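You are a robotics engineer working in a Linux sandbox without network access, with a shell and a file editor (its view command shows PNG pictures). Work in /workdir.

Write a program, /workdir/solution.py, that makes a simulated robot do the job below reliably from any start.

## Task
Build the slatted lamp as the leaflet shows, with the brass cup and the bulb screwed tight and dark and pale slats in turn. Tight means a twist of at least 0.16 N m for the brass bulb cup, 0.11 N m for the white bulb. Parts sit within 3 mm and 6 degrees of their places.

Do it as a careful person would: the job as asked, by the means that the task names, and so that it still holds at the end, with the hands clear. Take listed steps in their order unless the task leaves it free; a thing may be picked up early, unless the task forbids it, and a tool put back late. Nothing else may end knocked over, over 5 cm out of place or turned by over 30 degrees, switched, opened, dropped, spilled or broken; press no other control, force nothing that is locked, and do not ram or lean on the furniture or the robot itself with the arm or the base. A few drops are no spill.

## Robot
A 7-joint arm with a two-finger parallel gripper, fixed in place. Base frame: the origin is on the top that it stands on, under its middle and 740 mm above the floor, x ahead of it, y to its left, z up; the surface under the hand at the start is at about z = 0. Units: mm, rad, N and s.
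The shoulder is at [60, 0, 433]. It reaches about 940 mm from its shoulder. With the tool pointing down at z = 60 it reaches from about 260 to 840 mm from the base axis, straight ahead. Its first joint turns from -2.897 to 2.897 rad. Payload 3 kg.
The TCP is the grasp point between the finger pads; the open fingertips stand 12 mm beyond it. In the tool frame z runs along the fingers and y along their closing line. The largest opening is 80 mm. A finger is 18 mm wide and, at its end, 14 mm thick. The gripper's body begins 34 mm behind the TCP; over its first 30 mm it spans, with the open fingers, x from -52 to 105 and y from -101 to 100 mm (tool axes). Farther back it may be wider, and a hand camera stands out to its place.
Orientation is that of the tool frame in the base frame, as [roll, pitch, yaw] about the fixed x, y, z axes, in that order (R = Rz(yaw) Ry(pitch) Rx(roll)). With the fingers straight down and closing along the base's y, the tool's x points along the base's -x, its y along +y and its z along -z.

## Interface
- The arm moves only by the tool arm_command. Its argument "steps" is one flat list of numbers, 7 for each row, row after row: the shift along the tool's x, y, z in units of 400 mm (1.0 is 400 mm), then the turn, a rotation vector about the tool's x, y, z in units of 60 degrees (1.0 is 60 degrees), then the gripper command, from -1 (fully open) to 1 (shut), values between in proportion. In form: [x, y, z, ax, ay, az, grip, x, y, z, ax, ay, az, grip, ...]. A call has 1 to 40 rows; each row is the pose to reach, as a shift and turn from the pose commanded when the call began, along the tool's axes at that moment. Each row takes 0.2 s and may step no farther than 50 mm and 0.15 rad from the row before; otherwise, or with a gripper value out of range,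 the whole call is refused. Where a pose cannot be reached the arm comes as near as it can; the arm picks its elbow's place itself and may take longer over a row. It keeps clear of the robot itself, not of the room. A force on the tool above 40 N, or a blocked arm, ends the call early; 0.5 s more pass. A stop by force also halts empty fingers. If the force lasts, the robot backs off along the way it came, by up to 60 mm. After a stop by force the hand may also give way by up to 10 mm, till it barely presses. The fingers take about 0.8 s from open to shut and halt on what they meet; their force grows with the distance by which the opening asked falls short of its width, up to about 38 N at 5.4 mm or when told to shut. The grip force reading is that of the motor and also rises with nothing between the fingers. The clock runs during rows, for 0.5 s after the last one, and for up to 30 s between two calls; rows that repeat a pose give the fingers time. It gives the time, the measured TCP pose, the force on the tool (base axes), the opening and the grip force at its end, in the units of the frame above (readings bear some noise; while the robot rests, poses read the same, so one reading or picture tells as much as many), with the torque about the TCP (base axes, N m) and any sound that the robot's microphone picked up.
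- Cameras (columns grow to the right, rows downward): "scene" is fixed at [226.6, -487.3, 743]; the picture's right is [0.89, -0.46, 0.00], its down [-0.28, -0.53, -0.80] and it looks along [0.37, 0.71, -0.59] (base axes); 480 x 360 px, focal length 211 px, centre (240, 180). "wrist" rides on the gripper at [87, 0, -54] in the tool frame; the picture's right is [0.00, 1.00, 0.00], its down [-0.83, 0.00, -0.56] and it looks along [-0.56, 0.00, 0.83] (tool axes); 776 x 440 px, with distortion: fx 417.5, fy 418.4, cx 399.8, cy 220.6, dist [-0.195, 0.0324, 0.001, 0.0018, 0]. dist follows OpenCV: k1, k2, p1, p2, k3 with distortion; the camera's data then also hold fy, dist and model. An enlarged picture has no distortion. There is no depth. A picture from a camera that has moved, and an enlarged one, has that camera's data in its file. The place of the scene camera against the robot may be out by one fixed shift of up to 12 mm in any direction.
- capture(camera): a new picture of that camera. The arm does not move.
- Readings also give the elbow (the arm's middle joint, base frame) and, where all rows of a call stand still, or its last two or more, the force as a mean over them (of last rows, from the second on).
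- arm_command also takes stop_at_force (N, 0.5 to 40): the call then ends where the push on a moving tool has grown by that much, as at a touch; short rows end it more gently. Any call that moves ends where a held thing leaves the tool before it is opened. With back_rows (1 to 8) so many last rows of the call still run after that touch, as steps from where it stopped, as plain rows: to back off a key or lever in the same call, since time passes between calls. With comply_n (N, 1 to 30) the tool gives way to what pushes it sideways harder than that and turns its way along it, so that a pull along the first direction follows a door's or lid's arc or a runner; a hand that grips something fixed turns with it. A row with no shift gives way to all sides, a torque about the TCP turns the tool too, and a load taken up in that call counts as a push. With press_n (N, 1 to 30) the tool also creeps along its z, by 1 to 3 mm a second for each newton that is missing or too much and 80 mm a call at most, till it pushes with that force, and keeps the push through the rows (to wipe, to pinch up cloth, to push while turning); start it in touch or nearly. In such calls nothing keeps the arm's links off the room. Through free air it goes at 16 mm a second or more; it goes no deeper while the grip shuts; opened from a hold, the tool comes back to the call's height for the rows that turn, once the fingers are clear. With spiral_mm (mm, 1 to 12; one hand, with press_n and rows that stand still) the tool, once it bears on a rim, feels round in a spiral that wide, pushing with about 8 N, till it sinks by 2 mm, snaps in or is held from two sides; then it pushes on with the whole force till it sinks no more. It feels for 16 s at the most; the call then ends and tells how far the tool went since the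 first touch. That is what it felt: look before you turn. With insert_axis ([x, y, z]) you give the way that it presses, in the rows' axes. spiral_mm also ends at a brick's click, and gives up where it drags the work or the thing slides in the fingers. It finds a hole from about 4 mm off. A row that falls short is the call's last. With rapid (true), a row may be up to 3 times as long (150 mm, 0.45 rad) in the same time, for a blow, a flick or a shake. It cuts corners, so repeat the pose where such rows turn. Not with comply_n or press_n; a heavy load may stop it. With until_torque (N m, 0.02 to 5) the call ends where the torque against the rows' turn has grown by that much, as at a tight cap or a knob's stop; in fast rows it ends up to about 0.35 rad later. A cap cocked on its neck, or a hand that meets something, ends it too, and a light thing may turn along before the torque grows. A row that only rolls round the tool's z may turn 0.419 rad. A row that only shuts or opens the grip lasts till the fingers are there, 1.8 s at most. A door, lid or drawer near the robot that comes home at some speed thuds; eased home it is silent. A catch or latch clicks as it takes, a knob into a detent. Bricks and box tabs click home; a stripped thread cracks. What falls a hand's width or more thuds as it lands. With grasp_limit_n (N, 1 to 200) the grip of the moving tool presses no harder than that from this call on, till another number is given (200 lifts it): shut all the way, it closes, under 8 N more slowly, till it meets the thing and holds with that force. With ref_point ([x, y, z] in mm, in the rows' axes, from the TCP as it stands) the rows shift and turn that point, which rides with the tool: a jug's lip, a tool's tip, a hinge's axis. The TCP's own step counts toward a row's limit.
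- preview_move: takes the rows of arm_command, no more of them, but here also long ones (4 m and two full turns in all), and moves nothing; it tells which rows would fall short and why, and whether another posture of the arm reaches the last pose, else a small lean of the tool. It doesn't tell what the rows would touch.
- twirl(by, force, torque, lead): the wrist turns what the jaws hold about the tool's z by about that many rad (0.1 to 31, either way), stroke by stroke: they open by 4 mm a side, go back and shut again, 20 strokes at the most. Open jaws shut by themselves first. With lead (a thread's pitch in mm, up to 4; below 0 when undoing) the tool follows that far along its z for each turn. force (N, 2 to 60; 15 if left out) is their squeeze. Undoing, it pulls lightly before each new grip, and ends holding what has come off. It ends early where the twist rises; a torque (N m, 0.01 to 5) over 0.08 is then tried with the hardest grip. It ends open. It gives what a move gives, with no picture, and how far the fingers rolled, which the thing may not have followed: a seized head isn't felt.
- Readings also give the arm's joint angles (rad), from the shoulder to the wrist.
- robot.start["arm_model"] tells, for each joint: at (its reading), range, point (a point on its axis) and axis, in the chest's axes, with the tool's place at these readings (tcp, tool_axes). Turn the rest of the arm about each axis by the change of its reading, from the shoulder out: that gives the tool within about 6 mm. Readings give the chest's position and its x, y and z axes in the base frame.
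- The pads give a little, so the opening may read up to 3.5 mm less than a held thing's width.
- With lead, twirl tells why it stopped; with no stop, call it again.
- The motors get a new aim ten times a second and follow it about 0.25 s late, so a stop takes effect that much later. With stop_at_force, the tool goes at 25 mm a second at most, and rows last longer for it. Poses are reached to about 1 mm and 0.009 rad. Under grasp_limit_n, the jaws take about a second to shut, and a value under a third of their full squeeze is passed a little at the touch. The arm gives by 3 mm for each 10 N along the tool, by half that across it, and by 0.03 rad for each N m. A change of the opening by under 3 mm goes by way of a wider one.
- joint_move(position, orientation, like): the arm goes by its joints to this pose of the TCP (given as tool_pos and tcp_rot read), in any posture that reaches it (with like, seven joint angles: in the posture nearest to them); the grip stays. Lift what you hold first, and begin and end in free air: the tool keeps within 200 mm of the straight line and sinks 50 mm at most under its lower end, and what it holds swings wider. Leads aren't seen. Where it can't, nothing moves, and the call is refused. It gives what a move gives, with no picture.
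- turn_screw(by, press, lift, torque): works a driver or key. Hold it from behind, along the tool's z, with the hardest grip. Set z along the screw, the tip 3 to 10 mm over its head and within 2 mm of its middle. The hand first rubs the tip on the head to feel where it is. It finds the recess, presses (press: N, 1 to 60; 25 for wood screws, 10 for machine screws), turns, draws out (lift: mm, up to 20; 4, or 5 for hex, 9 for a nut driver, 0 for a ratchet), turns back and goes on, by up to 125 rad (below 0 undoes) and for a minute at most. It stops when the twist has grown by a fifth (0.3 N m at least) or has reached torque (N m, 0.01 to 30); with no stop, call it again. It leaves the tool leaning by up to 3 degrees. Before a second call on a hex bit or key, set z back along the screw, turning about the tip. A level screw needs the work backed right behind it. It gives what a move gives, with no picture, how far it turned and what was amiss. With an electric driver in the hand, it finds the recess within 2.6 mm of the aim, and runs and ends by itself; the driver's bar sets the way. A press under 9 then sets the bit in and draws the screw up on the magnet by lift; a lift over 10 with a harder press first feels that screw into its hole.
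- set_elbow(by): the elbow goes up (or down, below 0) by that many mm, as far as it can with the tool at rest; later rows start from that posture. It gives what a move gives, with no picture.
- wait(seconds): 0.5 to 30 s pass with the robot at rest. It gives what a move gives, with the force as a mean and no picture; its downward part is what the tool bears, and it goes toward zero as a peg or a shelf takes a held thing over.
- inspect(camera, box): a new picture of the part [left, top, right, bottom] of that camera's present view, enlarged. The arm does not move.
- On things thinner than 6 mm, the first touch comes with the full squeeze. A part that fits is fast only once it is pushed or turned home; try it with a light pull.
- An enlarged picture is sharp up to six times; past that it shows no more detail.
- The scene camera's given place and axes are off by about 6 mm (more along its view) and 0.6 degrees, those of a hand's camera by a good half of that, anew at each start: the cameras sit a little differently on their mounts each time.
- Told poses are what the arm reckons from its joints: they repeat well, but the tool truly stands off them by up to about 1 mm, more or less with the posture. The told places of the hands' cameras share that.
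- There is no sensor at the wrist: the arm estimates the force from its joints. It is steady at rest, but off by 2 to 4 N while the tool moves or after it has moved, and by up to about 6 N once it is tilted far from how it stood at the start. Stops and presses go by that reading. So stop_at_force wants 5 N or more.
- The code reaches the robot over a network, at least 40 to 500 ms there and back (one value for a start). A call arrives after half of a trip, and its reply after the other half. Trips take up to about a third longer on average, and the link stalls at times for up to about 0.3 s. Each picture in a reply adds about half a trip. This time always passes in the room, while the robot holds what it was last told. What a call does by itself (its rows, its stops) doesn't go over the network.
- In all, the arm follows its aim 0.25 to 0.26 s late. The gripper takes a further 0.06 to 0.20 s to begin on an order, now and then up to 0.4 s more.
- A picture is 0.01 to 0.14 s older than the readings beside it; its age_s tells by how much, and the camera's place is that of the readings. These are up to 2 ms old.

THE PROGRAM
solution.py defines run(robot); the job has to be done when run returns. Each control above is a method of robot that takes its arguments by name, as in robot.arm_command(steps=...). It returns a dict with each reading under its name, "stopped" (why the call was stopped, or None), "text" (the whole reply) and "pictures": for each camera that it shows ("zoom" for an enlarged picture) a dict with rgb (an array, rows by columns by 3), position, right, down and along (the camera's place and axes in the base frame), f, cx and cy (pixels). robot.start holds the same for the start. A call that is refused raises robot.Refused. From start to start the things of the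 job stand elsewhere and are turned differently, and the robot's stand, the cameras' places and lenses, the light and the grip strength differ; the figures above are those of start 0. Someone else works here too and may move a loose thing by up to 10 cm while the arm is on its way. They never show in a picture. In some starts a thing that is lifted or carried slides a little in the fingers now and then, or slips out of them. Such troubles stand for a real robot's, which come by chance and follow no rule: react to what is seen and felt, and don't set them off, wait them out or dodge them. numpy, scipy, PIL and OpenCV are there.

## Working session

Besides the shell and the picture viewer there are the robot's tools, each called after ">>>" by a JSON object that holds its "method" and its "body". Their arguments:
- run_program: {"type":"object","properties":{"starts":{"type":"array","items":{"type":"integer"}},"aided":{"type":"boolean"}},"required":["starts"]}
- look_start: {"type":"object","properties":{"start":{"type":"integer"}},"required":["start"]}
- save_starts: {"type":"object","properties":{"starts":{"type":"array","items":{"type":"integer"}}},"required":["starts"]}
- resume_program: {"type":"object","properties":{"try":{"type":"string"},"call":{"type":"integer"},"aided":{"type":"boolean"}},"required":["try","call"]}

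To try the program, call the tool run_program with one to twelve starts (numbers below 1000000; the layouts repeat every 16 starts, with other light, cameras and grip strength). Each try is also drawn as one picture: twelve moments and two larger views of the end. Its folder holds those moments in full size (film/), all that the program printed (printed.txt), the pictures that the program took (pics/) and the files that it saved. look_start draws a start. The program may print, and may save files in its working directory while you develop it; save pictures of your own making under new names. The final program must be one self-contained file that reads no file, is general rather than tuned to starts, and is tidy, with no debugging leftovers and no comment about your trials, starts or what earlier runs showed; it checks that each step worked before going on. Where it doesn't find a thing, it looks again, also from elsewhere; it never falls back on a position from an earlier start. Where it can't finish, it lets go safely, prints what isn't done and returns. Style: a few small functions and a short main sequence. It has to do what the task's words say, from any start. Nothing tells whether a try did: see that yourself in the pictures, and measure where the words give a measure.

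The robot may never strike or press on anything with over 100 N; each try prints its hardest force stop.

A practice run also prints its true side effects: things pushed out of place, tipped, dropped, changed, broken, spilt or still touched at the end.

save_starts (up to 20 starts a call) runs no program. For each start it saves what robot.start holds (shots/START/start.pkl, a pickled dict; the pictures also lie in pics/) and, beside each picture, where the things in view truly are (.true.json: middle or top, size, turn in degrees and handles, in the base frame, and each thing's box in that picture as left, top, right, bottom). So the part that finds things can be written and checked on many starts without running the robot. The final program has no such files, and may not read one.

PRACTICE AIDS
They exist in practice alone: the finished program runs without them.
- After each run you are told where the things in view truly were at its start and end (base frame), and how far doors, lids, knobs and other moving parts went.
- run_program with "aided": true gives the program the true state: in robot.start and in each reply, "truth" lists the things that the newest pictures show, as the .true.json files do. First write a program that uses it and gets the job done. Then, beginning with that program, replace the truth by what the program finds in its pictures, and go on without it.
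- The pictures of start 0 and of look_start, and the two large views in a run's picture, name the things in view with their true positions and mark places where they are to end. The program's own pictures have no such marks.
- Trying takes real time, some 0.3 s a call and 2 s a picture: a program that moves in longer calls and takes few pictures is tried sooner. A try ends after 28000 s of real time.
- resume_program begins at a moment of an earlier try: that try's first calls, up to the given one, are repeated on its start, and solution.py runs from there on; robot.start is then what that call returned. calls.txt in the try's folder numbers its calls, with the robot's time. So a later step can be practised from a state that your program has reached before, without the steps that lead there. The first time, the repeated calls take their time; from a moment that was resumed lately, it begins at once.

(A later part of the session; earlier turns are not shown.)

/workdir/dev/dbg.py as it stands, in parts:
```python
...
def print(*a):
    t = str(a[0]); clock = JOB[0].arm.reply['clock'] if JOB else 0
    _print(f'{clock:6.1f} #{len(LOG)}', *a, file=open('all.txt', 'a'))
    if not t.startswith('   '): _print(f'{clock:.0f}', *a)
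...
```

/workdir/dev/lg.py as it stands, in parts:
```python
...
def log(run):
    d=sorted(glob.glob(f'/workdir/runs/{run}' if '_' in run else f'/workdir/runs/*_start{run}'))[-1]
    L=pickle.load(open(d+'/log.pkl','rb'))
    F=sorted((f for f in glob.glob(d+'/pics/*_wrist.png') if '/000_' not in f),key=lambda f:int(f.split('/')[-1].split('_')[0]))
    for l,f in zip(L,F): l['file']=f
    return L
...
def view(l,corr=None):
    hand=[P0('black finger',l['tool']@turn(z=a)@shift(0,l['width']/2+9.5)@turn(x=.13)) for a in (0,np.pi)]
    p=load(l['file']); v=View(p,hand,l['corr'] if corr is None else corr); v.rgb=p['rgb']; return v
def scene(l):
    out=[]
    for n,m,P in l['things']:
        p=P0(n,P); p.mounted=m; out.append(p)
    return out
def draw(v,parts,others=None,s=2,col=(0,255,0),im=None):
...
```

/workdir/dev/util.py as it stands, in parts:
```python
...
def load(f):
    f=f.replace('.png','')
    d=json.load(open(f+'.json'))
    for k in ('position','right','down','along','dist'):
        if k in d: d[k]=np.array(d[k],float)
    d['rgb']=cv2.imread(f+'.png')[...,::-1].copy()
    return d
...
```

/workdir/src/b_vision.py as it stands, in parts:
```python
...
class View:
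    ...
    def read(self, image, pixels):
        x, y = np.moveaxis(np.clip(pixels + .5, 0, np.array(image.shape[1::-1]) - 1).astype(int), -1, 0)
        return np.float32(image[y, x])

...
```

>>> {"method": "run_program", "body": {"starts": [260,261,262,263,264,265,266,267,268,269,270,271]}}

```text
start 260: the program ran to its end; ended at 803 s after 387 calls; force stops 0; side effects: none; picture: runs/045_start260/film.png
truly, at the start (base frame, mm): weighted lamp foot middle [442.0, 333.0, 94.0], turned -177.0 degrees; walnut cone middle [183.0, 283.0, 14.0], turned 176.0 degrees; maple ball middle [242.0, 144.0, 20.0], turned 85.0 degrees; red disc middle [347.0, 486.0, 8.0], turned -55.0 degrees; cherry spool middle [392.0, 142.0, 16.0], turned 112.0 degrees; slotted hub middle [80.0, 390.0, 12.0], turned -87.0 degrees; walnut slat middle [590.0, 355.0, 62.0], turned 0.0 degrees; maple slat middle [710.0, 355.0, 62.0], turned 0.0 degrees; walnut slat middle [650.0, 425.0, 62.0], turned 0.0 degrees; maple slat middle [650.0, 355.0, 62.0], turned 0.0 degrees; walnut slat middle [770.0, 355.0, 62.0], turned 0.0 degrees; maple slat middle [590.0, 425.0, 62.0], turned 0.0 degrees; walnut slat middle [710.0, 425.0, 62.0], turned 0.0 degrees; maple slat middle [770.0, 425.0, 62.0], turned 0.0 degrees; brass bulb cup middle [216.0, 433.0, 24.0], turned -153.0 degrees; white bulb middle [438.0, 524.0, 40.0], turned 30.0 degrees
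truly, at the end (base frame, mm): weighted lamp foot middle [442.0, 333.0, 94.0], turned -178.0 degrees; walnut cone middle [442.0, 333.0, 47.0], turned 136.0 degrees; slotted hub middle [443.0, 333.0, 161.0], turned -136.0 degrees; walnut slat middle [408.0, 299.0, 207.0], turned -46.0 degrees; maple slat middle [442.0, 285.0, 207.0], turned -1.0 degrees; walnut slat middle [476.0, 298.0, 207.0], turned 43.0 degrees; maple slat middle [444.0, 381.0, 207.0], turned -1.0 degrees; walnut slat middle [477.0, 366.0, 207.0], turned 133.0 degrees; maple slat middle [395.0, 334.0, 207.0], turned 89.0 degrees; walnut slat middle [409.0, 368.0, 207.0], turned 44.0 degrees; maple slat middle [490.0, 332.0, 207.0], turned 89.0 degrees; brass bulb cup middle [442.0, 333.0, 196.0], turned 152.0 degrees; white bulb middle [442.0, 333.0, 237.0], turned 16.0 degrees
648 slid walnut slat [0.28, -0.14, 0.46, 0.52, 0.49, 0.3] [  3.    1.6 -11. ] [ 0.8  0.7 -0. ]
670 nudge (2, 0) 22.0 [1.2, 0.9, 0.8]
676 nudge (-2, 0) 10.6 [0.7, 1.1, 1.7]
803 The lamp is built.

start 261: the program ran to its end; ended at 909 s after 385 calls; force stops 1, the hardest at 40 N; side effects: none; picture: runs/045_start261/film.png
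truly, at the start (base frame, mm): weighted lamp foot middle [421.0, -234.0, 94.0], turned -85.0 degrees; walnut cone middle [559.0, -230.0, 14.0], turned 173.0 degrees; maple ball middle [615.0, -122.0, 20.0], turned 106.0 degrees; red disc middle [285.0, -208.0, 8.0], turned -107.0 degrees; cherry spool middle [691.0, -182.0, 16.0], turned 65.0 degrees; slotted hub middle [827.0, -351.0, 12.0], turned 82.0 degrees; walnut slat middle [260.0, -305.0, 62.0], turned 180.0 degrees; maple slat middle [140.0, -305.0, 62.0], turned 180.0 degrees; walnut slat middle [200.0, -375.0, 62.0], turned 180.0 degrees; maple slat middle [200.0, -305.0, 62.0], turned 180.0 degrees; walnut slat middle [80.0, -305.0, 62.0], turned 180.0 degrees; maple slat middle [260.0, -375.0, 62.0], turned 180.0 degrees; walnut slat middle [140.0, -375.0, 62.0], turned 180.0 degrees; maple slat middle [80.0, -375.0, 62.0], turned 180.0 degrees; brass bulb cup middle [313.0, -390.0, 24.0], turned 110.0 degrees; white bulb middle [550.0, -328.0, 40.0], turned -90.0 degrees
truly, at the end (base frame, mm): weighted lamp foot middle [420.0, -231.0, 94.0], turned -131.0 degrees; walnut cone middle [420.0, -232.0, 47.0], turned 126.0 degrees; slotted hub middle [420.0, -232.0, 161.0], turned -138.0 degrees; walnut slat middle [384.0, -264.0, 207.0], turned 132.0 degrees; maple slat middle [372.0, -229.0, 207.0], turned -93.0 degrees; walnut slat middle [388.0, -196.0, 207.0], turned -138.0 degrees; maple slat middle [423.0, -184.0, 207.0], turned 177.0 degrees; walnut slat middle [455.0, -199.0, 207.0], turned 132.0 degrees; maple slat middle [417.0, -279.0, 207.0], turned 177.0 degrees; walnut slat middle [452.0, -268.0, 207.0], turned -138.0 degrees; maple slat middle [468.0, -234.0, 207.0], turned -93.0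 degrees; brass bulb cup middle [420.0, -231.0, 196.0], turned 65.0 degrees; white bulb middle [420.0, -231.0, 237.0], turned -94.0 degrees
166 stop stopped in row 7: the held thing left the tool; the commanded pose is  None False [603.9, -132.5, 242.6] tilt 0 [-2.3, -2.4, -0.8] [0.061, 0.328, -0.297, 2.189, 0.148, 0.641, -1.775]
166 the maple ball has left the fingers
360 feel [ 0.6 -0.8  0.4]
838 stop stopped in row 4: the force on the tool passed its limit at 40 N (the  None False [467.7, -234.8, 286.4] tilt 1 [-1.5, -0.3, -0.4] [-0.265, 0.009, -0.257, 2.477, -0.003, 0.667, -2.033]
909 The lamp is built.

start 262: the program ran to its end; ended at 787 s after 386 calls; force stops 0; side effects: none; picture: runs/045_start262/film.png
truly, at the start (base frame, mm): weighted lamp foot middle [375.0, 367.0, 94.0], turned -151.0 degrees; walnut cone middle [563.0, 65.0, 14.0], turned -39.0 degrees; maple ball middle [563.0, 305.0, 20.0], turned 4.0 degrees; red disc middle [467.0, 524.0, 8.0], turned 79.0 degrees; cherry spool middle [634.0, 273.0, 16.0], turned -154.0 degrees; slotted hub middle [712.0, 431.0, 12.0], turned 128.0 degrees; walnut slat middle [435.0, 145.0, 62.0], turned -135.0 degrees; maple slat middle [350.0, 60.0, 62.0], turned -135.0 degrees; walnut slat middle [442.0, 53.0, 62.0], turned -135.0 degrees; maple slat middle [392.0, 103.0, 62.0], turned -135.0 degrees; walnut slat middle [308.0, 18.0, 62.0], turned -135.0 degrees; maple slat middle [484.0, 96.0, 62.0], turned -135.0 degrees; walnut slat middle [400.0, 11.0, 62.0], turned -135.0 degrees; maple slat middle [357.0, -32.0, 62.0], turned -135.0 degrees; brass bulb cup middle [641.0, 90.0, 24.0], turned 155.0 degrees; white bulb middle [560.0, 582.0, 40.0], turned 131.0 degrees
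truly, at the end (base frame, mm): weighted lamp foot middle [375.0, 367.0, 94.0], turned -151.0 degrees; walnut cone middle [375.0, 367.0, 47.0], turned -31.0 degrees; maple ball middle [375.0, 367.0, 81.0], turned 14.0 degrees; red disc middle [375.0, 367.0, 109.0], turned 72.0 degrees; slotted hub middle [375.0, 367.0, 161.0], turned 134.0 degrees; walnut slat middle [328.0, 368.0, 207.0], turned -91.0 degrees; maple slat middle [341.0, 333.0, 207.0], turned -46.0 degrees; walnut slat middle [423.0, 366.0, 207.0], turned -91.0 degrees; maple slat middle [342.0, 401.0, 207.0], turned -136.0 degrees; walnut slat middle [376.0, 415.0, 207.0], turned 179.0 degrees; maple slat middle [409.0, 333.0, 207.0], turned -135.0 degrees; walnut slat middle [375.0, 319.0, 207.0], turned 179.0 degrees; maple slat middle [409.0, 401.0, 207.0], turned -46.0 degrees; brass bulb cup middle [375.0, 367.0, 196.0], turned 180.0 degrees; white bulb middle [375.0, 367.0, 237.0], turned 128.0 degrees
148 the maple ball is not where it was
786 The lamp is built.

start 263: the program ran to its end; ended at 736 s after 377 calls; force stops 0; side effects: none; picture: runs/045_start263/film.png
truly, at the start (base frame, mm): weighted lamp foot middle [498.0, -275.0, 94.0], turned -175.0 degrees; walnut cone middle [304.0, -444.0, 14.0], turned 136.0 degrees; maple ball middle [522.0, -500.0, 20.0], turned -45.0 degrees; red disc middle [522.0, -147.0, 8.0], turned -54.0 degrees; cherry spool middle [356.0, -228.0, 16.0], turned 19.0 degrees; slotted hub middle [757.0, -180.0, 12.0], turned 138.0 degrees; walnut slat middle [310.0, -305.0, 62.0], turned 180.0 degrees; maple slat middle [190.0, -305.0, 62.0], turned 180.0 degrees; walnut slat middle [250.0, -375.0, 62.0], turned 180.0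 degrees; maple slat middle [250.0, -305.0, 62.0], turned 180.0 degrees; walnut slat middle [130.0, -305.0, 62.0], turned 180.0 degrees; maple slat middle [310.0, -375.0, 62.0], turned 180.0 degrees; walnut slat middle [190.0, -375.0, 62.0], turned 180.0 degrees; maple slat middle [130.0, -375.0, 62.0], turned 180.0 degrees; brass bulb cup middle [331.0, -98.0, 24.0], turned 32.0 degrees; white bulb middle [612.0, -147.0, 40.0], turned -33.0 degrees
truly, at the end (base frame, mm): weighted lamp foot middle [497.0, -275.0, 94.0], turned -177.0 degrees; walnut cone middle [497.0, -275.0, 47.0], turned 126.0 degrees; slotted hub middle [497.0, -275.0, 161.0], turned 117.0 degrees; walnut slat middle [482.0, -321.0, 207.0], turned 162.0 degrees; maple slat middle [540.0, -253.0, 207.0], turned 117.0 degrees; walnut slat middle [543.0, -289.0, 207.0], turned -108.0 degrees; maple slat middle [455.0, -297.0, 207.0], turned 117.0 degrees; walnut slat middle [511.0, -230.0, 207.0], turned 162.0 degrees; maple slat middle [519.0, -317.0, 207.0], turned -153.0 degrees; walnut slat middle [451.0, -260.0, 207.0], turned -107.0 degrees; maple slat middle [475.0, -232.0, 207.0], turned -153.0 degrees; brass bulb cup middle [497.0, -275.0, 196.0], turned 0.0 degrees; white bulb middle [497.0, -275.0, 237.0], turned -67.0 degrees
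580 slid walnut slat [0.26, 0.0, -0.14, 0.5, 0.51, 0.57] [  1.5  -0.4 -17.8] [-0.1 -0.4  0. ]
591 nudge (0, 0) 25.0 [0.2, 1.1, 0.3]
598 nudge (2, 0) 14.1 [-0.2, 0.7, 0.3]
736 The lamp is built.

start 264: the program ran to its end; ended at 1313 s after 770 calls; force stops 0; side effects: none; picture: runs/045_start264/film.png
truly, at the start (base frame, mm): weighted lamp foot middle [353.0, -85.0, 94.0], turned 34.0 degrees; walnut cone middle [674.0, 43.0, 14.0], turned 164.0 degrees; maple ball middle [545.0, -238.0, 20.0], turned -108.0 degrees; red disc middle [711.0, -176.0, 8.0], turned 34.0 degrees; cherry spool middle [763.0, -285.0, 16.0], turned -39.0 degrees; slotted hub middle [852.0, -23.0, 12.0], turned -80.0 degrees; walnut slat middle [360.0, -205.0, 62.0], turned 180.0 degrees; maple slat middle [240.0, -205.0, 62.0], turned 180.0 degrees; walnut slat middle [300.0, -275.0, 62.0], turned 180.0 degrees; maple slat middle [300.0, -205.0, 62.0], turned 180.0 degrees; walnut slat middle [180.0, -205.0, 62.0], turned 180.0 degrees; maple slat middle [360.0, -275.0, 62.0], turned 180.0 degrees; walnut slat middle [240.0, -275.0, 62.0], turned 180.0 degrees; maple slat middle [180.0, -275.0, 62.0], turned 180.0 degrees; brass bulb cup middle [835.0, -200.0, 24.0], turned 133.0 degrees; white bulb middle [531.0, -120.0, 40.0], turned 101.0 degrees
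truly, at the end (base frame, mm): weighted lamp foot middle [435.0, 55.0, 94.0], turned 32.0 degrees; walnut cone middle [434.0, 55.0, 47.0], turned 173.0 degrees; maple ball middle [435.0, 55.0, 81.0], turned -73.0 degrees; slotted hub middle [434.0, 55.0, 161.0], turned 29.0 degrees; walnut slat middle [411.0, 97.0, 207.0], turned -151.0 degrees; maple slat middle [448.0, 101.0, 207.0], turned 164.0 degrees; walnut slat middle [458.0, 13.0, 207.0], turned -151.0 degrees; maple slat middle [421.0, 9.0, 207.0], turned 164.0 degrees; walnut slat middle [392.0, 32.0, 207.0], turned -61.0 degrees; maple slat middle [480.0, 42.0, 207.0], turned -107.0 degrees; walnut slat middle [476.0, 78.0, 207.0], turned -61.0 degrees; maple slat middle [388.0, 69.0, 207.0], turned -106.0 degrees; brass bulb cup middle [435.0, 55.0, 196.0], turned -134.0 degrees; white bulb middle [435.0, 55.0, 237.0], turned 122.0 degrees
140 the walnut cone is not where it was
345 feel [-0.2 -0.  -0.8]
666 the walnut slat has left the fingers
667 stop stopped in row 1: the held thing left the tool; the commanded pose is  None False [360.1, -205.7, 157.1] tilt 0 [-0.6, 0.2, 1.2] [-0.284, 0.178, -0.248, 2.808, 0.265, 0.168, -0.787]
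781 the arm was stopped on its way
949 rough walnut slat False reach 329 tilt 16 w 49.8 0.1 q [-2.   0.5  1.1  2.6  2.3 -0.3 -3.4]
949 rough walnut slat False reach 329 tilt 16 w 49.8 0.1 q [-2.   0.5  1.1  2.6  2.3 -0.3 -3.4]
1312 The lamp is built.

start 265: the program ran to its end; ended at 834 s after 397 calls; force stops 0; side effects: none; picture: runs/045_start265/film.png
truly, at the start (base frame, mm): weighted lamp foot middle [492.0, 471.0, 94.0], turned 176.0 degrees; walnut cone middle [388.0, 65.0, 14.0], turned -121.0 degrees; maple ball middle [119.0, 287.0, 20.0], turned -67.0 degrees; red disc middle [497.0, 124.0, 8.0], turned 175.0 degrees; cherry spool middle [158.0, 66.0, 16.0], turned 3.0 degrees; slotted hub middle [-7.0, 283.0, 12.0], turned 108.0 degrees; walnut slat middle [540.0, 305.0, 62.0], turned 0.0 degrees; maple slat middle [660.0, 305.0, 62.0], turned 0.0 degrees; walnut slat middle [600.0, 375.0, 62.0], turned 0.0 degrees; maple slat middle [600.0, 305.0, 62.0], turned 0.0 degrees; walnut slat middle [720.0, 305.0, 62.0], turned 0.0 degrees; maple slat middle [540.0, 375.0, 62.0], turned 0.0 degrees; walnut slat middle [660.0, 375.0, 62.0], turned 0.0 degrees; maple slat middle [720.0, 375.0, 62.0], turned 0.0 degrees; brass bulb cup middle [346.0, 191.0, 24.0], turned 23.0 degrees; white bulb middle [376.0, 318.0, 40.0], turned 29.0 degrees
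truly, at the end (base frame, mm): weighted lamp foot middle [493.0, 471.0, 94.0], turned 175.0 degrees; slotted hub middle [493.0, 471.0, 161.0], turned 44.0 degrees; walnut slat middle [528.0, 505.0, 207.0], turned 134.0 degrees; walnut slat middle [458.0, 438.0, 207.0], turned 134.0 degrees; maple slat middle [445.0, 473.0, 207.0], turned 89.0 degrees; walnut slat middle [460.0, 507.0, 207.0], turned 44.0 degrees; maple slat middle [541.0, 470.0, 207.0], turned -91.0 degrees; walnut slat middle [526.0, 437.0, 207.0], turned 43.0 degrees; maple slat middle [494.0, 519.0, 207.0], turned -1.0 degrees; white bulb middle [493.0, 471.0, 237.0], turned 36.0 degrees
797 nudge (0, 0) 0.8 [-1.4, 0.4, 1.3]
834 The lamp is built.

start 266: the program ran to its end; ended at 884 s after 430 calls; force stops 0; side effects: none; picture: runs/045_start266/film.png
truly, at the start (base frame, mm): weighted lamp foot middle [45.0, 369.0, 94.0], turned 129.0 degrees; walnut cone middle [117.0, 696.0, 14.0], turned 125.0 degrees; maple ball middle [325.0, 422.0, 20.0], turned -148.0 degrees; red disc middle [223.0, 405.0, 8.0], turned 174.0 degrees; cherry spool middle [187.0, 475.0, 16.0], turned 50.0 degrees; slotted hub middle [156.0, 818.0, 12.0], turned -172.0 degrees; walnut slat middle [205.0, 260.0, 62.0], turned -90.0 degrees; maple slat middle [205.0, 140.0, 62.0], turned -90.0 degrees; walnut slat middle [275.0, 200.0, 62.0], turned -90.0 degrees; maple slat middle [205.0, 200.0, 62.0], turned -90.0 degrees; walnut slat middle [205.0, 80.0, 62.0], turned -90.0 degrees; maple slat middle [275.0, 260.0, 62.0], turned -90.0 degrees; walnut slat middle [275.0, 140.0, 62.0], turned -90.0 degrees; maple slat middle [275.0, 80.0, 62.0], turned -90.0 degrees; brass bulb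 cup middle [400.0, 412.0, 24.0], turned -99.0 degrees; white bulb middle [69.0, 550.0, 40.0], turned -116.0 degrees
truly, at the end (base frame, mm): weighted lamp foot middle [46.0, 368.0, 94.0], turned 126.0 degrees; walnut cone middle [46.0, 369.0, 47.0], turned 122.0 degrees; slotted hub middle [46.0, 368.0, 161.0], turned 33.0 degrees; walnut slat middle [6.0, 342.0, 207.0], turned -57.0 degrees; maple slat middle [36.0, 321.0, 207.0], turned 168.0 degrees; walnut slat middle [86.0, 395.0, 207.0], turned -57.0 degrees; maple slat middle [93.0, 359.0, 207.0], turned -102.0 degrees; walnut slat middle [72.0, 328.0, 207.0], turned -147.0 degrees; maple slat middle [56.0, 415.0, 207.0], turned -12.0 degrees; walnut slat middle [19.0, 409.0, 207.0], turned 33.0 degrees; maple slat middle [0.0, 378.0, 207.0], turned -102.0 degrees; brass bulb cup middle [46.0, 368.0, 196.0], turned -83.0 degrees; white bulb middle [46.0, 368.0, 237.0], turned -116.0 degrees
159 the maple ball has left the fingers
160 stop stopped in row 2: the held thing left the tool; the commanded pose is  None False [325.0, 423.6, 98.6] tilt 0 [-0.8, -1.2, 1.3] [1.255, 0.572, -0.183, 2.32, 0.382, 0.278, 0.236]
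347 feel [ 0.2  0.6 -0.8]
712 there is no way to bring the walnut slat to its place
884 The lamp is built.

start 267: the program ran to its end; ended at 758 s after 355 calls; force stops 0; side effects: none; picture: runs/045_start267/film.png
truly, at the start (base frame, mm): weighted lamp foot middle [499.0, 215.0, 94.0], turned -125.0 degrees; walnut cone middle [681.0, 64.0, 14.0], turned 20.0 degrees; maple ball middle [577.0, 398.0, 20.0], turned 4.0 degrees; red disc middle [355.0, 105.0, 8.0], turned -133.0 degrees; cherry spool middle [560.0, 37.0, 16.0], turned -17.0 degrees; slotted hub middle [739.0, 254.0, 12.0], turned -132.0 degrees; walnut slat middle [435.0, -67.0, 62.0], turned -135.0 degrees; maple slat middle [350.0, -152.0, 62.0], turned -135.0 degrees; walnut slat middle [442.0, -159.0, 62.0], turned -135.0 degrees; maple slat middle [392.0, -110.0, 62.0], turned -135.0 degrees; walnut slat middle [308.0, -194.0, 62.0], turned -135.0 degrees; maple slat middle [484.0, -117.0, 62.0], turned -135.0 degrees; walnut slat middle [400.0, -202.0, 62.0], turned -135.0 degrees; maple slat middle [357.0, -244.0, 62.0], turned -135.0 degrees; brass bulb cup middle [838.0, 198.0, 24.0], turned -112.0 degrees; white bulb middle [668.0, -64.0, 40.0], turned 165.0 degrees
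truly, at the end (base frame, mm): weighted lamp foot middle [496.0, 214.0, 94.0], turned -123.0 degrees; walnut cone middle [496.0, 214.0, 47.0], turned 49.0 degrees; maple ball middle [496.0, 214.0, 81.0], turned -12.0 degrees; red disc middle [496.0, 214.0, 109.0], turned -128.0 degrees; slotted hub middle [496.0, 214.0, 161.0], turned -122.0 degrees; walnut slat middle [507.0, 167.0, 207.0], turned -167.0 degrees; maple slat middle [521.0, 255.0, 207.0], turned -32.0 degrees; walnut slat middle [449.0, 203.0, 207.0], turned -77.0 degrees; maple slat middle [537.0, 189.0, 207.0], turned -122.0 degrees; walnut slat middle [485.0, 261.0, 207.0], turned -167.0 degrees; maple slat middle [455.0, 239.0, 207.0], turned -122.0 degrees; walnut slat middle [543.0, 225.0, 207.0], turned -77.0 degrees; maple slat middle [470.0, 174.0, 207.0], turned -32.0 degrees; brass bulb cup middle [496.0, 214.0, 196.0], turned -116.0 degrees; white bulb middle [496.0, 214.0, 237.0], turned -162.0 degrees
268 feel [-2.4 -1.4 -0.1]
758 The lamp is built.

start 268: the program ran to its end; ended at 1085 s after 530 calls; force stops 0; side effects: none; picture: runs/045_start268/film.png
truly, at the start (base frame, mm): weighted lamp foot middle [571.0, 189.0, 94.0], turned 0.0 degrees; walnut cone middle [367.0, 141.0, 14.0], turned -125.0 degrees; maple ball middle [439.0, 255.0, 20.0], turned -156.0 degrees; red disc middle [526.0, 334.0, 8.0], turned -1.0 degrees; cherry spool middle [301.0, 338.0, 16.0], turned 97.0 degrees; slotted hub middle [234.0, 84.0, 12.0], turned -64.0 degrees; walnut slat middle [690.0, 255.0, 62.0], turned 0.0 degrees; maple slat middle [810.0, 255.0, 62.0], turned 0.0 degrees; walnut slat middle [750.0, 325.0, 62.0], turned 0.0 degrees; maple slat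 middle [750.0, 255.0, 62.0], turned 0.0 degrees; walnut slat middle [870.0, 255.0, 62.0], turned 0.0 degrees; maple slat middle [690.0, 325.0, 62.0], turned 0.0 degrees; walnut slat middle [810.0, 325.0, 62.0], turned 0.0 degrees; maple slat middle [870.0, 325.0, 62.0], turned 0.0 degrees; brass bulb cup middle [632.0, 65.0, 24.0], turned 83.0 degrees; white bulb middle [426.0, 359.0, 40.0], turned -109.0 degrees
truly, at the end (base frame, mm): weighted lamp foot middle [475.0, -24.0, 94.0], turned -7.0 degrees; walnut cone middle [476.0, -24.0, 47.0], turned -158.0 degrees; maple ball middle [475.0, -24.0, 81.0], turned 157.0 degrees; red disc middle [475.0, -24.0, 109.0], turned -41.0 degrees; slotted hub middle [475.0, -24.0, 161.0], turned 98.0 degrees; walnut slat middle [468.0, 23.0, 207.0], turned 8.0 degrees; maple slat middle [436.0, 5.0, 207.0], turned 54.0 degrees; walnut slat middle [482.0, -72.0, 207.0], turned 9.0 degrees; maple slat middle [504.0, 14.0, 207.0], turned -36.0 degrees; walnut slat middle [427.0, -31.0, 207.0], turned -82.0 degrees; maple slat middle [446.0, -63.0, 207.0], turned -37.0 degrees; walnut slat middle [522.0, -17.0, 207.0], turned 98.0 degrees; maple slat middle [513.0, -52.0, 207.0], turned -127.0 degrees; brass bulb cup middle [475.0, -24.0, 196.0], turned 49.0 degrees; white bulb middle [475.0, -24.0, 237.0], turned -147.0 degrees
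265 the birch hub is not where it was
315 the birch hub has turned in the fingers
408 feel [-0.3  0.4  0.5]
699 slid walnut slat [0.33, 0.46, 0.3, 0.56, 0.61, 0.13] [  1.6   0.6 -18.5] [ 0.  -0.4 -0. ]
715 nudge (0, 0) 19.2 [0.9, -0.8, 0.4]
720 nudge (2, 0) 30.6 [-0.2, 0.1, 0.2]
726 nudge (-2, 0) 30.5 [0.9, -0.6, -0.4]
733 nudge (0, 1.5) 30.5 [0.3, -0.1, 0.9]
740 nudge (0, -1.5) 29.9 [0.0, 0.1, 0.0]
750 nudge (4, 0) 19.4 [1.0, -1.4, 1.0]
833 the walnut slat has left the fingers
834 stop stopped in row 2: the held thing left the tool; the commanded pose is  None False [871.0, 254.8, 161.6] tilt 24 [2.1, -2.0, -0.1] [0.272, 1.216, 0.073, 0.949, -0.326, 0.59, -2.615]
891 rough walnut slat True reach 850 tilt 48 w 13.8 44.3 q [ 0.8  1.5 -0.8  0.9 -0.1  0.5  1.3]
892 stop stopped in row 2: the held thing left the tool; the commanded pose is  None False [870.9, 257.0, 166.0] tilt 48 [-0.3, -1.3, -1.9] [0.794, 1.382, -0.777, 1.018, -0.068, 0.496, 1.316]
892 the walnut slat has left the fingers
1085 The lamp is built.

start 269: the program ran to its end; ended at 817 s after 376 calls; force stops 0; side effects: none; picture: runs/045_start269/film.png
truly, at the start (base frame, mm): weighted lamp foot middle [369.0, -313.0, 94.0], turned -86.0 degrees; walnut cone middle [564.0, -261.0, 14.0], turned 94.0 degrees; maple ball middle [680.0, -263.0, 20.0], turned -144.0 degrees; red disc middle [375.0, -183.0, 8.0], turned 144.0 degrees; cherry spool middle [478.0, -34.0, 16.0], turned 26.0 degrees; slotted hub middle [622.0, -27.0, 12.0], turned -136.0 degrees; walnut slat middle [260.0, -255.0, 62.0], turned 180.0 degrees; maple slat middle [140.0, -255.0, 62.0], turned 180.0 degrees; walnut slat middle [200.0, -325.0, 62.0], turned 180.0 degrees; maple slat middle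 [200.0, -255.0, 62.0], turned 180.0 degrees; walnut slat middle [80.0, -255.0, 62.0], turned 180.0 degrees; maple slat middle [260.0, -325.0, 62.0], turned 180.0 degrees; walnut slat middle [140.0, -325.0, 62.0], turned 180.0 degrees; maple slat middle [80.0, -325.0, 62.0], turned 180.0 degrees; brass bulb cup middle [503.0, -127.0, 24.0], turned -174.0 degrees; white bulb middle [521.0, -425.0, 40.0], turned -13.0 degrees
truly, at the end (base frame, mm): weighted lamp foot middle [369.0, -313.0, 94.0], turned -87.0 degrees; slotted hub middle [369.0, -313.0, 161.0], turned 179.0 degrees; walnut slat middle [335.0, -347.0, 207.0], turned 134.0 degrees; maple slat middle [321.0, -313.0, 207.0], turned 89.0 degrees; walnut slat middle [335.0, -278.0, 207.0], turned -135.0 degrees; maple slat middle [370.0, -265.0, 207.0], turned 179.0 degrees; walnut slat middle [404.0, -279.0, 207.0], turned -46.0 degrees; maple slat middle [417.0, -313.0, 207.0], turned -91.0 degrees; walnut slat middle [403.0, -347.0, 207.0], turned -136.0 degrees; maple slat middle [369.0, -361.0, 207.0], turned 179.0 degrees; brass bulb cup middle [369.0, -313.0, 196.0], turned 135.0 degrees; white bulb middle [369.0, -313.0, 237.0], turned -13.0 degrees
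285 feel [ 0.7 -0.4 -0.7]
817 The lamp is built.

start 270: the program ran to its end; ended at 720 s after 360 calls; force stops 1, the hardest at 40 N; side effects: none; picture: runs/045_start270/film.png
truly, at the start (base frame, mm): weighted lamp foot middle [437.0, -128.0, 94.0], turned 89.0 degrees; walnut cone middle [379.0, -318.0, 14.0], turned 162.0 degrees; maple ball middle [696.0, -308.0, 20.0], turned 172.0 degrees; red disc middle [502.0, -373.0, 8.0], turned -13.0 degrees; cherry spool middle [626.0, -145.0, 16.0], turned 179.0 degrees; slotted hub middle [812.0, -155.0, 12.0], turned 106.0 degrees; walnut slat middle [310.0, -255.0, 62.0], turned 180.0 degrees; maple slat middle [190.0, -255.0, 62.0], turned 180.0 degrees; walnut slat middle [250.0, -325.0, 62.0], turned 180.0 degrees; maple slat middle [250.0, -255.0, 62.0], turned 180.0 degrees; walnut slat middle [130.0, -255.0, 62.0], turned 180.0 degrees; maple slat middle [310.0, -325.0, 62.0], turned 180.0 degrees; walnut slat middle [190.0, -325.0, 62.0], turned 180.0 degrees; maple slat middle [130.0, -325.0, 62.0], turned 180.0 degrees; brass bulb cup middle [246.0, -170.0, 24.0], turned -88.0 degrees; white bulb middle [346.0, -399.0, 40.0], turned 103.0 degrees
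truly, at the end (base frame, mm): weighted lamp foot middle [436.0, -128.0, 94.0], turned 83.0 degrees; walnut cone middle [436.0, -128.0, 47.0], turned 131.0 degrees; maple ball middle [436.0, -128.0, 81.0], turned -180.0 degrees; slotted hub middle [436.0, -128.0, 161.0], turned 84.0 degrees; walnut slat middle [441.0, -79.0, 207.0], turned 174.0 degrees; maple slat middle [474.0, -97.0, 207.0], turned 129.0 degrees; walnut slat middle [432.0, -176.0, 207.0], turned 174.0 degrees; maple slat middle [399.0, -158.0, 207.0], turned 129.0 degrees; walnut slat middle [389.0, -123.0, 207.0], turned -96.0 degrees; maple slat middle [406.0, -90.0, 207.0], turned -141.0 degrees; walnut slat middle [484.0, -132.0, 207.0], turned -96.0 degrees; maple slat middle [467.0, -164.0, 207.0], turned -141.0 degrees; brass bulb cup middle [436.0, -128.0, 196.0], turned -82.0 degrees; white bulb middle [436.0, -128.0, 237.0], turned 139.0 degrees
274 slid brass cup [0.57, 0.65] [ 1.7 -0.1  1.1] [-2.1 -2.1  1.3]
692 nudge (0, 0) 1.0 [-0.7, -1.2, 1.9]
720 The lamp is built.

start 271: the program ran to its end; ended at 613 s after 242 calls; force stops 0; side effects: none; picture: runs/045_start271/film.png
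truly, at the start (base frame, mm): weighted lamp foot middle [420.0, -254.0, 94.0], turned 12.0 degrees; walnut cone middle [562.0, -291.0, 14.0], turned -106.0 degrees; maple ball middle [345.0, -61.0, 20.0], turned -20.0 degrees; red disc middle [826.0, -323.0, 8.0], turned 36.0 degrees; cherry spool middle [563.0, -394.0, 16.0], turned 55.0 degrees; slotted hub middle [848.0, -183.0, 12.0], turned 25.0 degrees; walnut slat middle [310.0, -255.0, 62.0], turned 180.0 degrees; maple slat middle [190.0, -255.0, 62.0], turned 180.0 degrees; walnut slat middle [250.0, -325.0, 62.0], turned 180.0 degrees; maple slat middle [250.0, -255.0, 62.0], turned 180.0 degrees; walnut slat middle [130.0, -255.0, 62.0], turned 180.0 degrees; maple slat middle [310.0, -325.0, 62.0], turned 180.0 degrees; walnut slat middle [190.0, -325.0, 62.0], turned 180.0 degrees; maple slat middle [130.0, -325.0, 62.0], turned 180.0 degrees; brass bulb cup middle [663.0, -208.0, 24.0], turned 62.0 degrees; white bulb middle [613.0, -28.0, 40.0], turned 99.0 degrees
truly, at the end (base frame, mm): weighted lamp foot middle [420.0, -254.0, 94.0], turned 12.0 degrees; walnut cone middle [420.0, -254.0, 48.0], turned -113.0 degrees; maple ball middle [420.0, -254.0, 81.0], turned -40.0 degrees; red disc middle [897.0, -367.0, 8.0], turned 44.0 degrees; cherry spool middle [563.0, -394.0, 16.0], turned 55.0 degrees; slotted hub middle [848.0, -183.0, 12.0], turned 25.0 degrees; walnut slat middle [310.0, -255.0, 62.0], turned 180.0 degrees; maple slat middle [190.0, -255.0, 62.0], turned 180.0 degrees; walnut slat middle [250.0, -325.0, 62.0], turned 180.0 degrees; maple slat middle [250.0, -255.0, 62.0], turned 180.0 degrees; walnut slat middle [130.0, -255.0, 62.0], turned 180.0 degrees; maple slat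 middle [310.0, -325.0, 62.0], turned 180.0 degrees; walnut slat middle [190.0, -325.0, 62.0], turned 180.0 degrees; maple slat middle [130.0, -325.0, 62.0], turned 180.0 degrees; brass bulb cup middle [663.0, -208.0, 24.0], turned 62.0 degrees; white bulb middle [613.0, -28.0, 40.0], turned 99.0 degrees
186 the red disc is not where it was
205 the red disc is out of reach
255 the red disc is out of reach
296 the red disc is out of reach
343 the red disc is out of reach
393 the red disc is out of reach
433 the red disc is out of reach
477 the red disc is out of reach
522 the red disc is out of reach
564 the red disc is out of reach
613 Not in place: red disc, cherry spool, birch hub, brass cup, white bulb, walnut slat, walnut slat, walnut slat, walnut slat, maple slat, maple slat, maple slat, maple slat
```

```bash
cd /workdir; cp -r src dev/src_045
cat /tmp/fake.txt; echo; grep -B8 -A8 "passed its limit" runs/045_start261/all.txt | cut -c1-220; echo; grep -B10 -A6 "passed its limit\|40 N" runs/045_start270/all.txt | cut -c1-220
```

```text
0 91 274 co[r820 t24 w56] ba di sp hu[r824 t24 w32] cu[r443 t8 w30] bu w w w[r402 t8 w30] w[r249 t16 w8] m m m m <The lamp is built.>
2 352 264 co ba di[r519 t8 w50] sp hu cu bu w w w w[r264 t16 w8] m m m m[r286 t8 w8] <The lamp is built.>
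4 305 268 co ba[r232 t8 w49] di sp hu cu bu w w w w[r638 t8 w8] m m m[r679 t8 w8] m[r827 t16 w8] <The lamp is built.>
6 190 269 co ba di sp hu[r782 t8 w32] cu bu w w w w[r249 t16 w8] m m m[r296 t8 w8] m <The lamp is built.>
8 163 295 fo[r305 t8 w10] [353. -85.]=>[435.  55.] co ba di sp hu[r792 t8 w32] cu[r800 t8 w30] bu w w w w[r238 t16 w8] m m m m[r273 t16 w8] <The lamp is built.>
10 104 270 co ba di sp hu[r824 t24 w32] cu bu w[r298 t8 w8] w[r294 t8 w8] w[r257 t16 w8] w[r166 t32 w30] m m[r247 t16 w8] m[r229 t16 w8] m[r202 t32 w8] <The lamp is built.>
12 100 294 fo [571. 189.]=>[475. -25.] co ba di sp hu[r193 t24 w32] cu bu w w w[r817 t8 w8] w[r849 t24 w8] m m m m[r873 t40 w8] <The lamp is built.>
14 118 266 co[r450 t8 w56] ba di sp hu cu bu w w w w[r264 t16 w8] m m m m[r286 t8 w8] <The lamp is built.>
1 83 273 co ba di[r613 t8 w50] sp[r810 t16 w40] hu[r790 t8 w32] cu bu w w w[r287 t8 w8] w[r195 t32 w8] m m[r289 t8 w8] m[r239 t16 w8] m[r251 t16 w8] <The lamp is built.>
3 338 293 co ba di[r222 t16 w50] sp hu cu bu w w w[r271 t16 w8] w[r213 t32 w30] m m[r283 t8 w8] m[r238 t16 w8] m[r218 t24 w8] <The lamp is built.>
5 325 257 co[r550 t8 w56] ba di sp hu[r843 t32 w32] cu[r465 t8 w30] bu[r590 t8 w44] w w w w m m m m <The lamp is built.>
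7 196 253 co[r507 t8 w56] ba di sp hu cu bu w w w w m m m m <The lamp is built.>
9 161 288 co ba di sp[r118 t48 w40] hu cu bu w w w w m m m m[r609 t48 w8] <The lamp is built.>
11 110 271 co ba di sp hu cu[r803 t8 w30] bu w w w w m m m m <The lamp is built.>
13 96 264 co ba di[r364 t8 w50] sp hu cu bu w w w[r324 t8 w8] w[r256 t16 w8] m m[r291 t16 w8] m[r382 t16 w8] m[r267 t16 w8] <The lamp is built.>
15 118 274 co[r580 t8 w56] ba di[r831 t24 w50] sp[r639 t8 w40] hu[r809 t16 w32] cu bu w w w[r357 t8 w8] w[r264 t16 w8] m m m m <The lamp is built.>

 810.6 #76    lower (0, 0) 0.4 [-1.3, 0.2, 0.2]
 813.1 #77    lamp 0.91 [0.2 0.2]
 813.1 #77    seat maple slat 0.98 [-0.  -0.2  0.7]
 822.2 #78    look maple slat 0.95 [ 0.2  0.3 -0. ]
 827.9 #78    pick maple slat True reach 375 tilt 0 w 7.7 29.7 q [-1.3  0.4 -0.1  2.7  0.6  0.1 -2. ]
 835.4 #79    lamp 0.87 [-0.1  0.1]
 835.4 #79    base 0.85 [0. 0. 0.]
 835.4 #79    hand maple slat [0.45, 0.14, 0.08, 0.21, 0.14, 0.11] [-0.3  0.8 -0.7] [-0.  0. -0.]
 838.5 #79 stop stopped in row 4: the force on the tool passed its limit at 40 N (the  None False [467.7, -234.8, 286.4] tilt 1 [-1.5, -0.3, -0.4] [-0.265, 0.009, -0.257, 2.477, -0.003, 0.667, -2.033]
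 841.0 #80    lamp 0.88 [-0.3  0.1]
 841.0 #80    seat maple slat 0.99 [-0.   0.3  0.6]
 849.8 #81    look maple slat 0.99 [-0.2  0.3 -0. ]
 855.4 #81    pick maple slat True reach 335 tilt 0 w 7.7 30.7 q [-1.   0.3  0.   2.8  0.6 -0.  -1.6]
 861.8 #82    lamp 0.87 [ 0.5 -0.4]
 861.8 #82    base 0.86 [0. 0. 0.]
 861.8 #82    hand maple slat [1.0, 0.65, 0.62, 0.34, 0.47, 0.21] [ 0.1  0.1 -0.4] [-0. -0. -0.]
 864.5 #83    lamp 0.88 [ 0.1 -0.1]

 268.3 #41    lamp 0.96 [ 0.2 -0.1]
 268.3 #41    base 0.93 [-0. -0.  0.]
 268.3 #41    hand brass cup [0.99, 0.64] [1.8 0.1 0.5] [-0.9 -0.9  0.1]
 268.3 #41    aim [ 0.1 -0.5 24. ]
 273.6 #41    stop stopped in row 8: touch; the commanded pose now lies on the row's line None False [436.9, -127.3, 215.7] tilt 1 [-3.4, 0.1, 1.1] 
 273.6 #41    lower (0, 0) -0.7 [-3.4, 0.1, 1.1]
 273.6 #42 slid brass cup [0.57, 0.65] [ 1.7 -0.1  1.1] [-2.1 -2.1  1.3]
 276.6 #43    lamp 0.98 [-0.1  0.1]
 276.6 #43    seat brass cup 0.9 [ 0.  -0.   3.3]
 346.8 #43    twirl None 17.977 None [437.6, -128.2, 204.6]
 365.7 #43    twirl the force on the tool passed its limit at 40 N (the readings are from after the stop); the commanded pose is now the measured one 1.117 None [437.3, -128.2, 203.4]
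 377.1 #43    twirl the twist at the wrist rose to the torque asked for 0.017 None [436.5, -127.8, 203.5]
 378.0 #44    lamp 0.98 [-1.4  0.3]
 378.0 #44    seat brass cup 0.95 [ 0.1  0.1 -1.3]
 386.5 #45    look white bulb 0.9 [-0.3  0.1  0.1]
 391.4 #45    pick white bulb True reach 491 tilt 0 w 42.8 29.1 q [-0.8  0.7 -0.1  2.3  0.4  0.2 -1. ]
 396.4 #46    lamp 0.84 [-0.1 -0. ]
```

```bash
cd /workdir && awk '$1>660 && $1<1130' runs/045_start264/all.txt | cut -c1-230 | head -90; echo; awk '$1>255 && $1<410' runs/045_start268/all.txt | cut -c1-200
```

```text
 664.6 #61    pick walnut slat True reach 363 tilt 0 w 7.6 32.4 q [-0.5  0.4 -0.   2.8  0.4  0.  -0.9]
 665.8 #61 the walnut slat has left the fingers
 666.8 #61 stop stopped in row 1: the held thing left the tool; the commanded pose is  None False [360.1, -205.7, 157.1] tilt 0 [-0.6, 0.2, 1.2] [-0.284, 0.178, -0.248, 2.808, 0.265, 0.168, -0.787]
 689.8 #65    locate walnut slat 0.228 (array([ 360.7, -205.5,    4.6]), 0)
 700.4 #66    look walnut slat 1.0 [-0.6  0.1 -0. ]
 705.6 #66    pick walnut slat True reach 364 tilt 0 w 7.6 32.2 q [-0.6  0.4 -0.   2.8 -0.1  0.  -0.5]
 711.9 #67    lamp 0.93 [-0.  -0.1]
 711.9 #67    base 0.94 [0.  0.1 0. ]
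 711.9 #67    hand walnut slat [1.0, 0.64, 0.62, 0.11, 0.09, 0.24] [-1.  -0.7  0.2] [-0.  0.  0.]
 714.3 #68    lamp 0.91 [-0.1 -0. ]
 714.3 #68    base 0.92 [0. 0. 0.]
 714.3 #68    hand walnut slat [0.98, 0.63] [-0.7  0.1  0.4] [-0.   0.1  0. ]
 714.3 #68    aim [-0.1  0.4 26.3]
 717.7 #68    stop stopped in row 9: touch; the commanded pose now lies on the row's line None False [412.0, 97.2, 255.0] tilt 0 [-1.7, -0.5, 1.3] 
 717.7 #68    lower (0, 0) 0.4 [-1.7, -0.5, 1.3]
 720.5 #69    lamp 0.9 [0.4 0.1]
 720.5 #69    seat walnut slat 0.98 [-0.2 -0.2  0.8]
 729.2 #70    look walnut slat 1.0 [-0.6  0.2 -0.1]
 734.3 #70    pick walnut slat True reach 328 tilt 0 w 7.6 32.0 q [-1.   0.3  0.   2.9  0.1 -0.1 -1.1]
 743.8 #71    lamp 0.89 [ 0.1 -0.4]
 743.8 #71    base 0.86 [0. 0. 0.]
 743.8 #71    hand walnut slat [1.0, 0.65, 0.62, 0.47, 0.49, 0.31] [-1.1 -0.2 -0.1] [-0.1 -0.1  0. ]
 746.2 #72    lamp 0.86 [-0.5  0.2]
 746.2 #72    base 0.9 [0.1 0.  0. ]
 746.2 #72    hand walnut slat [1.0, 0.65] [0.2 0.1 0.3] [0.2 0.1 0. ]
 746.2 #72    aim [ 1.1  0.5 25.9]
 747.8 #73    lamp 0.88 [ 0.2 -0.1]
 747.8 #73    base 0.91 [0. 0. 0.]
 747.8 #73    hand walnut slat [0.99, 0.64] [-0.7 -0.1  0.3] [ 0.  0. -0.]
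 747.8 #73    aim [-0.2 -0.2 26.5]
 751.2 #73    stop stopped in row 10: touch; the commanded pose now lies on the row's lin None False [477.5, 78.0, 255.4] tilt 0 [-0.9, -0.2, 2.2] 
 751.2 #73    lower (0, 0) 0.9 [-0.9, -0.2, 2.2]
 754.0 #74    lamp 0.89 [0.2 0.1]
 754.0 #74    seat walnut slat 0.96 [-0.1 -0.5  0.2]
 769.9 #75    look walnut slat 0.96 [-1.8  0.3 -0.1]
 775.3 #75    pick walnut slat True reach 238 tilt 16 w 7.6 32.3 q [-1.6  0.3  0.5  2.8  2.4  0.1 -3.4]
 780.7 #75    stop None None True [178.6, -203.7, 172.9] tilt 18 [-1.1, -0.7, -0.4] [-2.187, 0.63, 1.103, 2.583, 2.506, -0.571, -3.649]
 780.7 #75 the arm was stopped on its way
 781.7 #75    stop None None True [178.5, -203.8, 172.9] tilt 18 [-1.1, -0.6, -0.5] [-2.185, 0.628, 1.103, 2.583, 2.505, -0.571, -3.648]
 786.0 #76    hand walnut slat [1.0, 0.65, 0.62, 0.16, -0.08, 0.13] [0.6 0.  0.3] [ 0.  -0.2 -0. ]
 787.5 #77    hand walnut slat [1.0, 0.65] [0.5 0.4 0.1] [ 0.  -0.2  0. ]
 787.5 #77    aim [-0.  -0.6 25.4]
 793.6 #77    stop stopped in row 10: touch; the commanded pose now lies on the row's lin None False [240.1, -275.2, 113.2] tilt 16 [-1.4, 0.4, 4.6] 
 793.6 #77    lower (0, 0) -0.0 [-1.4, 0.4, 4.6]
 846.4 #77    pick walnut slat False reach 329 tilt 16 w 17.5 0.1 q [-2.   0.5  1.   2.6  2.3 -0.3 -3.4]
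 895.5 #77    pick walnut slat False reach 329 tilt 16 w 17.5 0.0 q [-2.   0.5  1.1  2.6  2.3 -0.3 -3.4]
 924.3 #77    pick walnut slat False reach 329 tilt 16 w 39.5 0.1 q [-2.   0.5  1.1  2.6  2.3 -0.3 -3.4]
 949.1 #77 rough walnut slat False reach 329 tilt 16 w 49.8 0.1 q [-2.   0.5  1.1  2.6  2.3 -0.3 -3.4]
 949.1 #77 rough walnut slat False reach 329 tilt 16 w 49.8 0.1 q [-2.   0.5  1.1  2.6  2.3 -0.3 -3.4]
 997.9 #77    pick maple slat False reach 329 tilt 16 w 17.5 0.2 q [-2.   0.5  1.1  2.6  2.3 -0.3 -3.4]
1046.1 #77    pick maple slat False reach 329 tilt 16 w 17.5 0.2 q [-2.   0.5  1.1  2.6  2.3 -0.3 -3.4]
1093.7 #77    pick maple slat False reach 329 tilt 16 w 17.5 0.0 q [-2.   0.5  1.1  2.6  2.3 -0.3 -3.4]
1124.1 #78    look maple slat 0.99 [-0.5  0.  -0. ]
1129.9 #78    pick maple slat True reach 407 tilt 16 w 7.6 32.3 q [-1.3  0.6  0.7  2.4  2.1 -0.2 -2.9]

 265.1 #35    look birch hub 0.08 [ 1.1  1.8 -0.2]
 265.1 #35 the birch hub is not where it was
 286.6 #39    locate birch hub 0.317 (array([189.2,  39. ,   0. ]), 0)
 286.6 #39    locate birch hub 0.32 (array([189.2,  39. ,   0.1]), 0)
 286.6 #39    locate birch hub 0.318 (array([189.2,  39. ,   0.1]), 0)
 305.0 #40    look birch hub 0.93 [-0.1  0.5  0.4]
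 309.9 #40    pick birch hub True reach 134 tilt 32 w 30.0 43.8 q [ 0.5  0.7  0.   2.9  0.7  0.2 -3.6]
 315.3 #41    lamp 0.88 [-0.   0.6]
 315.3 #41    base 0.87 [-0. -0.  0.]
 315.3 #41    hand birch hub [0.28, -0.11, -0.06, -0.12, -0.14, -0.12] [ 1.2 -0.3  1.4] [-0.4 -0.6 -3.2]
 315.3 #41 the birch hub has turned in the fingers
 332.5 #42    hand birch hub [0.27, -0.09, -0.12, -0.15, -0.14, -0.17] [ 0.  -0.5 -1.8] [-0.1  0.   0.3]
 368.3 #46    locate birch hub 0.326 (array([476.4, 234.7,   0. ]), 0)
 368.3 #46    locate birch hub 0.326 (array([476.5, 234.6,   0.5]), 0)
 368.3 #46    locate birch hub 0.325 (array([476.5, 234.6,   0.5]), 0)
 384.9 #47    look birch hub 0.96 [0.4 0.2 0.5]
 389.8 #47    pick birch hub True reach 478 tilt 0 w 30.0 43.7 q [ 0.8  0.8 -0.1  2.3  0.7  0.2 -1.4]
 396.0 #48    lamp 0.95 [ 0.  -0.1]
 396.0 #48    base 0.99 [-0.3 -0.   0. ]
 396.0 #48    hand birch hub [0.95, 0.6, 0.57, 0.54, -0.01, -0.03] [-0.2  0.4  0.4] [0.  0.1 3.1]
 397.6 #49    lamp 0.95 [-0.1  0.2]
 397.6 #49    base 0.97 [0.1 0.  0. ]
 397.6 #49    hand birch hub [0.97, 0.62] [-0.2  0.7  0.3] [0.  0.1 3.1]
 397.6 #49    aim [-0.3 -0.5 52.3]
 403.6 #49    stop stopped in row 11: touch; the commanded pose now lies on the row's lin None False [474.8, -24.4, 197.8] tilt 0 [-1.6, -0.5, 2.4] 
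 408.0 #49    stop stopped in row 3: it sank and bears again, or is held from two sides;  None False [475.3, -24.2, 175.1] tilt 0 [-0.8, -1.2, -0.1] 
 408.0 #49 feel [-0.3  0.4  0.5]
 408.0 #49    lower (0, 0) 0.2 [-0.8, -1.2, -0.1]
 408.0 #50    hand birch hub [0.97, 0.62] [-0.   0.   0.4] [0.  0.1 3.1]
```

```bash
cd /workdir && cat > /tmp/v.py <<'E'
exec(open('/workdir/dev/lg.py').read())
S=pickle.load(open('/workdir/shots/0/start.pkl','rb')); print(S['arm_model']['range'])
I=[]
for run,n in (('045_start261',78),('045_start261',79),('045_start268',40),('045_start268',41)):
    l=log(run)[n]; v=view(l); sc=scene(l); P=[sc[l['held']]] if l['held'] else []
    if P: P[0].pose=l['tool']@l['hold']
    im=draw(v,P,s=2); I.append(im[:,300:1300])
cv2.imwrite('/workdir/dev/a.png',np.vstack([np.hstack(I[:2]),np.hstack(I[2:])]))
E
python3 /tmp/v.py; grep -h "slid" runs/045*/all.txt runs/036*/all.txt runs/042*/all.txt | cut -c1-150
```

```text
[[-2.86234, 2.86234], [-1.72788, 1.72788], [-2.86234, 2.86234], [0.10472, 3.03687], [-2.86234, 2.86234], [-0.57596, 3.12414], [-3.64774, 2.07694]]
 648.1 #64 slid walnut slat [0.28, -0.14, 0.46, 0.52, 0.49, 0.3] [  3.    1.6 -11. ] [ 0.8  0.7 -0. ]
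 579.8 #61 slid walnut slat [0.26, 0.0, -0.14, 0.5, 0.51, 0.57] [  1.5  -0.4 -17.8] [-0.1 -0.4  0. ]
 699.3 #65 slid walnut slat [0.33, 0.46, 0.3, 0.56, 0.61, 0.13] [  1.6   0.6 -18.5] [ 0.  -0.4 -0. ]
 273.6 #42 slid brass cup [0.57, 0.65] [ 1.7 -0.1  1.1] [-2.1 -2.1  1.3]
 457.3 #50 slid birch hub [0.3, 0.09, 0.09, 0.08, -0.08, 0.38] [-1.2  0.6  1. ] [-2.7  4.7  0. ]
 853.9 #78 slid walnut slat [0.52, 0.67, 0.67, 0.19, 0.03, 0.19] [ 0.4  0.7 -4.7] [0.2 0.1 0. ]
 603.8 #62 slid maple slat [0.65, -0.01, 0.69, 0.69, 0.05, 0.61] [  0.6  -0.2 -12.6] [ 0.1 -0.2  0. ]
 658.5 #71 slid maple slat [0.52, 0.22, 0.27, 0.55, 0.55, 0.17] [  0.1   0.2 -13.4] [-0.2 -0.1  0. ]
 945.0 #102 slid maple slat [0.63, 0.69, 0.62, 0.59, 0.04, 0.28] [ 0.8  0.3 -6.3] [ 0.3 -0.3  0. ]
 320.6 #49 slid birch hub [0.38, 0.44, 0.07, 0.06, 0.01, 0.45] [-2.1 -0.3  0.7] [0.  4.6 0. ]
 836.2 #77 slid maple slat [0.62, 0.69, 0.56, 0.25, 0.54, 0.27] [ 2.2 -0.2 -5.3] [ 0.5 -0.4  0. ]
 641.5 #57 slid walnut slat [0.48, 0.6, 0.35, 0.15, 0.05, 0.29] [-0.7  0.5 -5.8] [-0.2  0.2  0. ]
```

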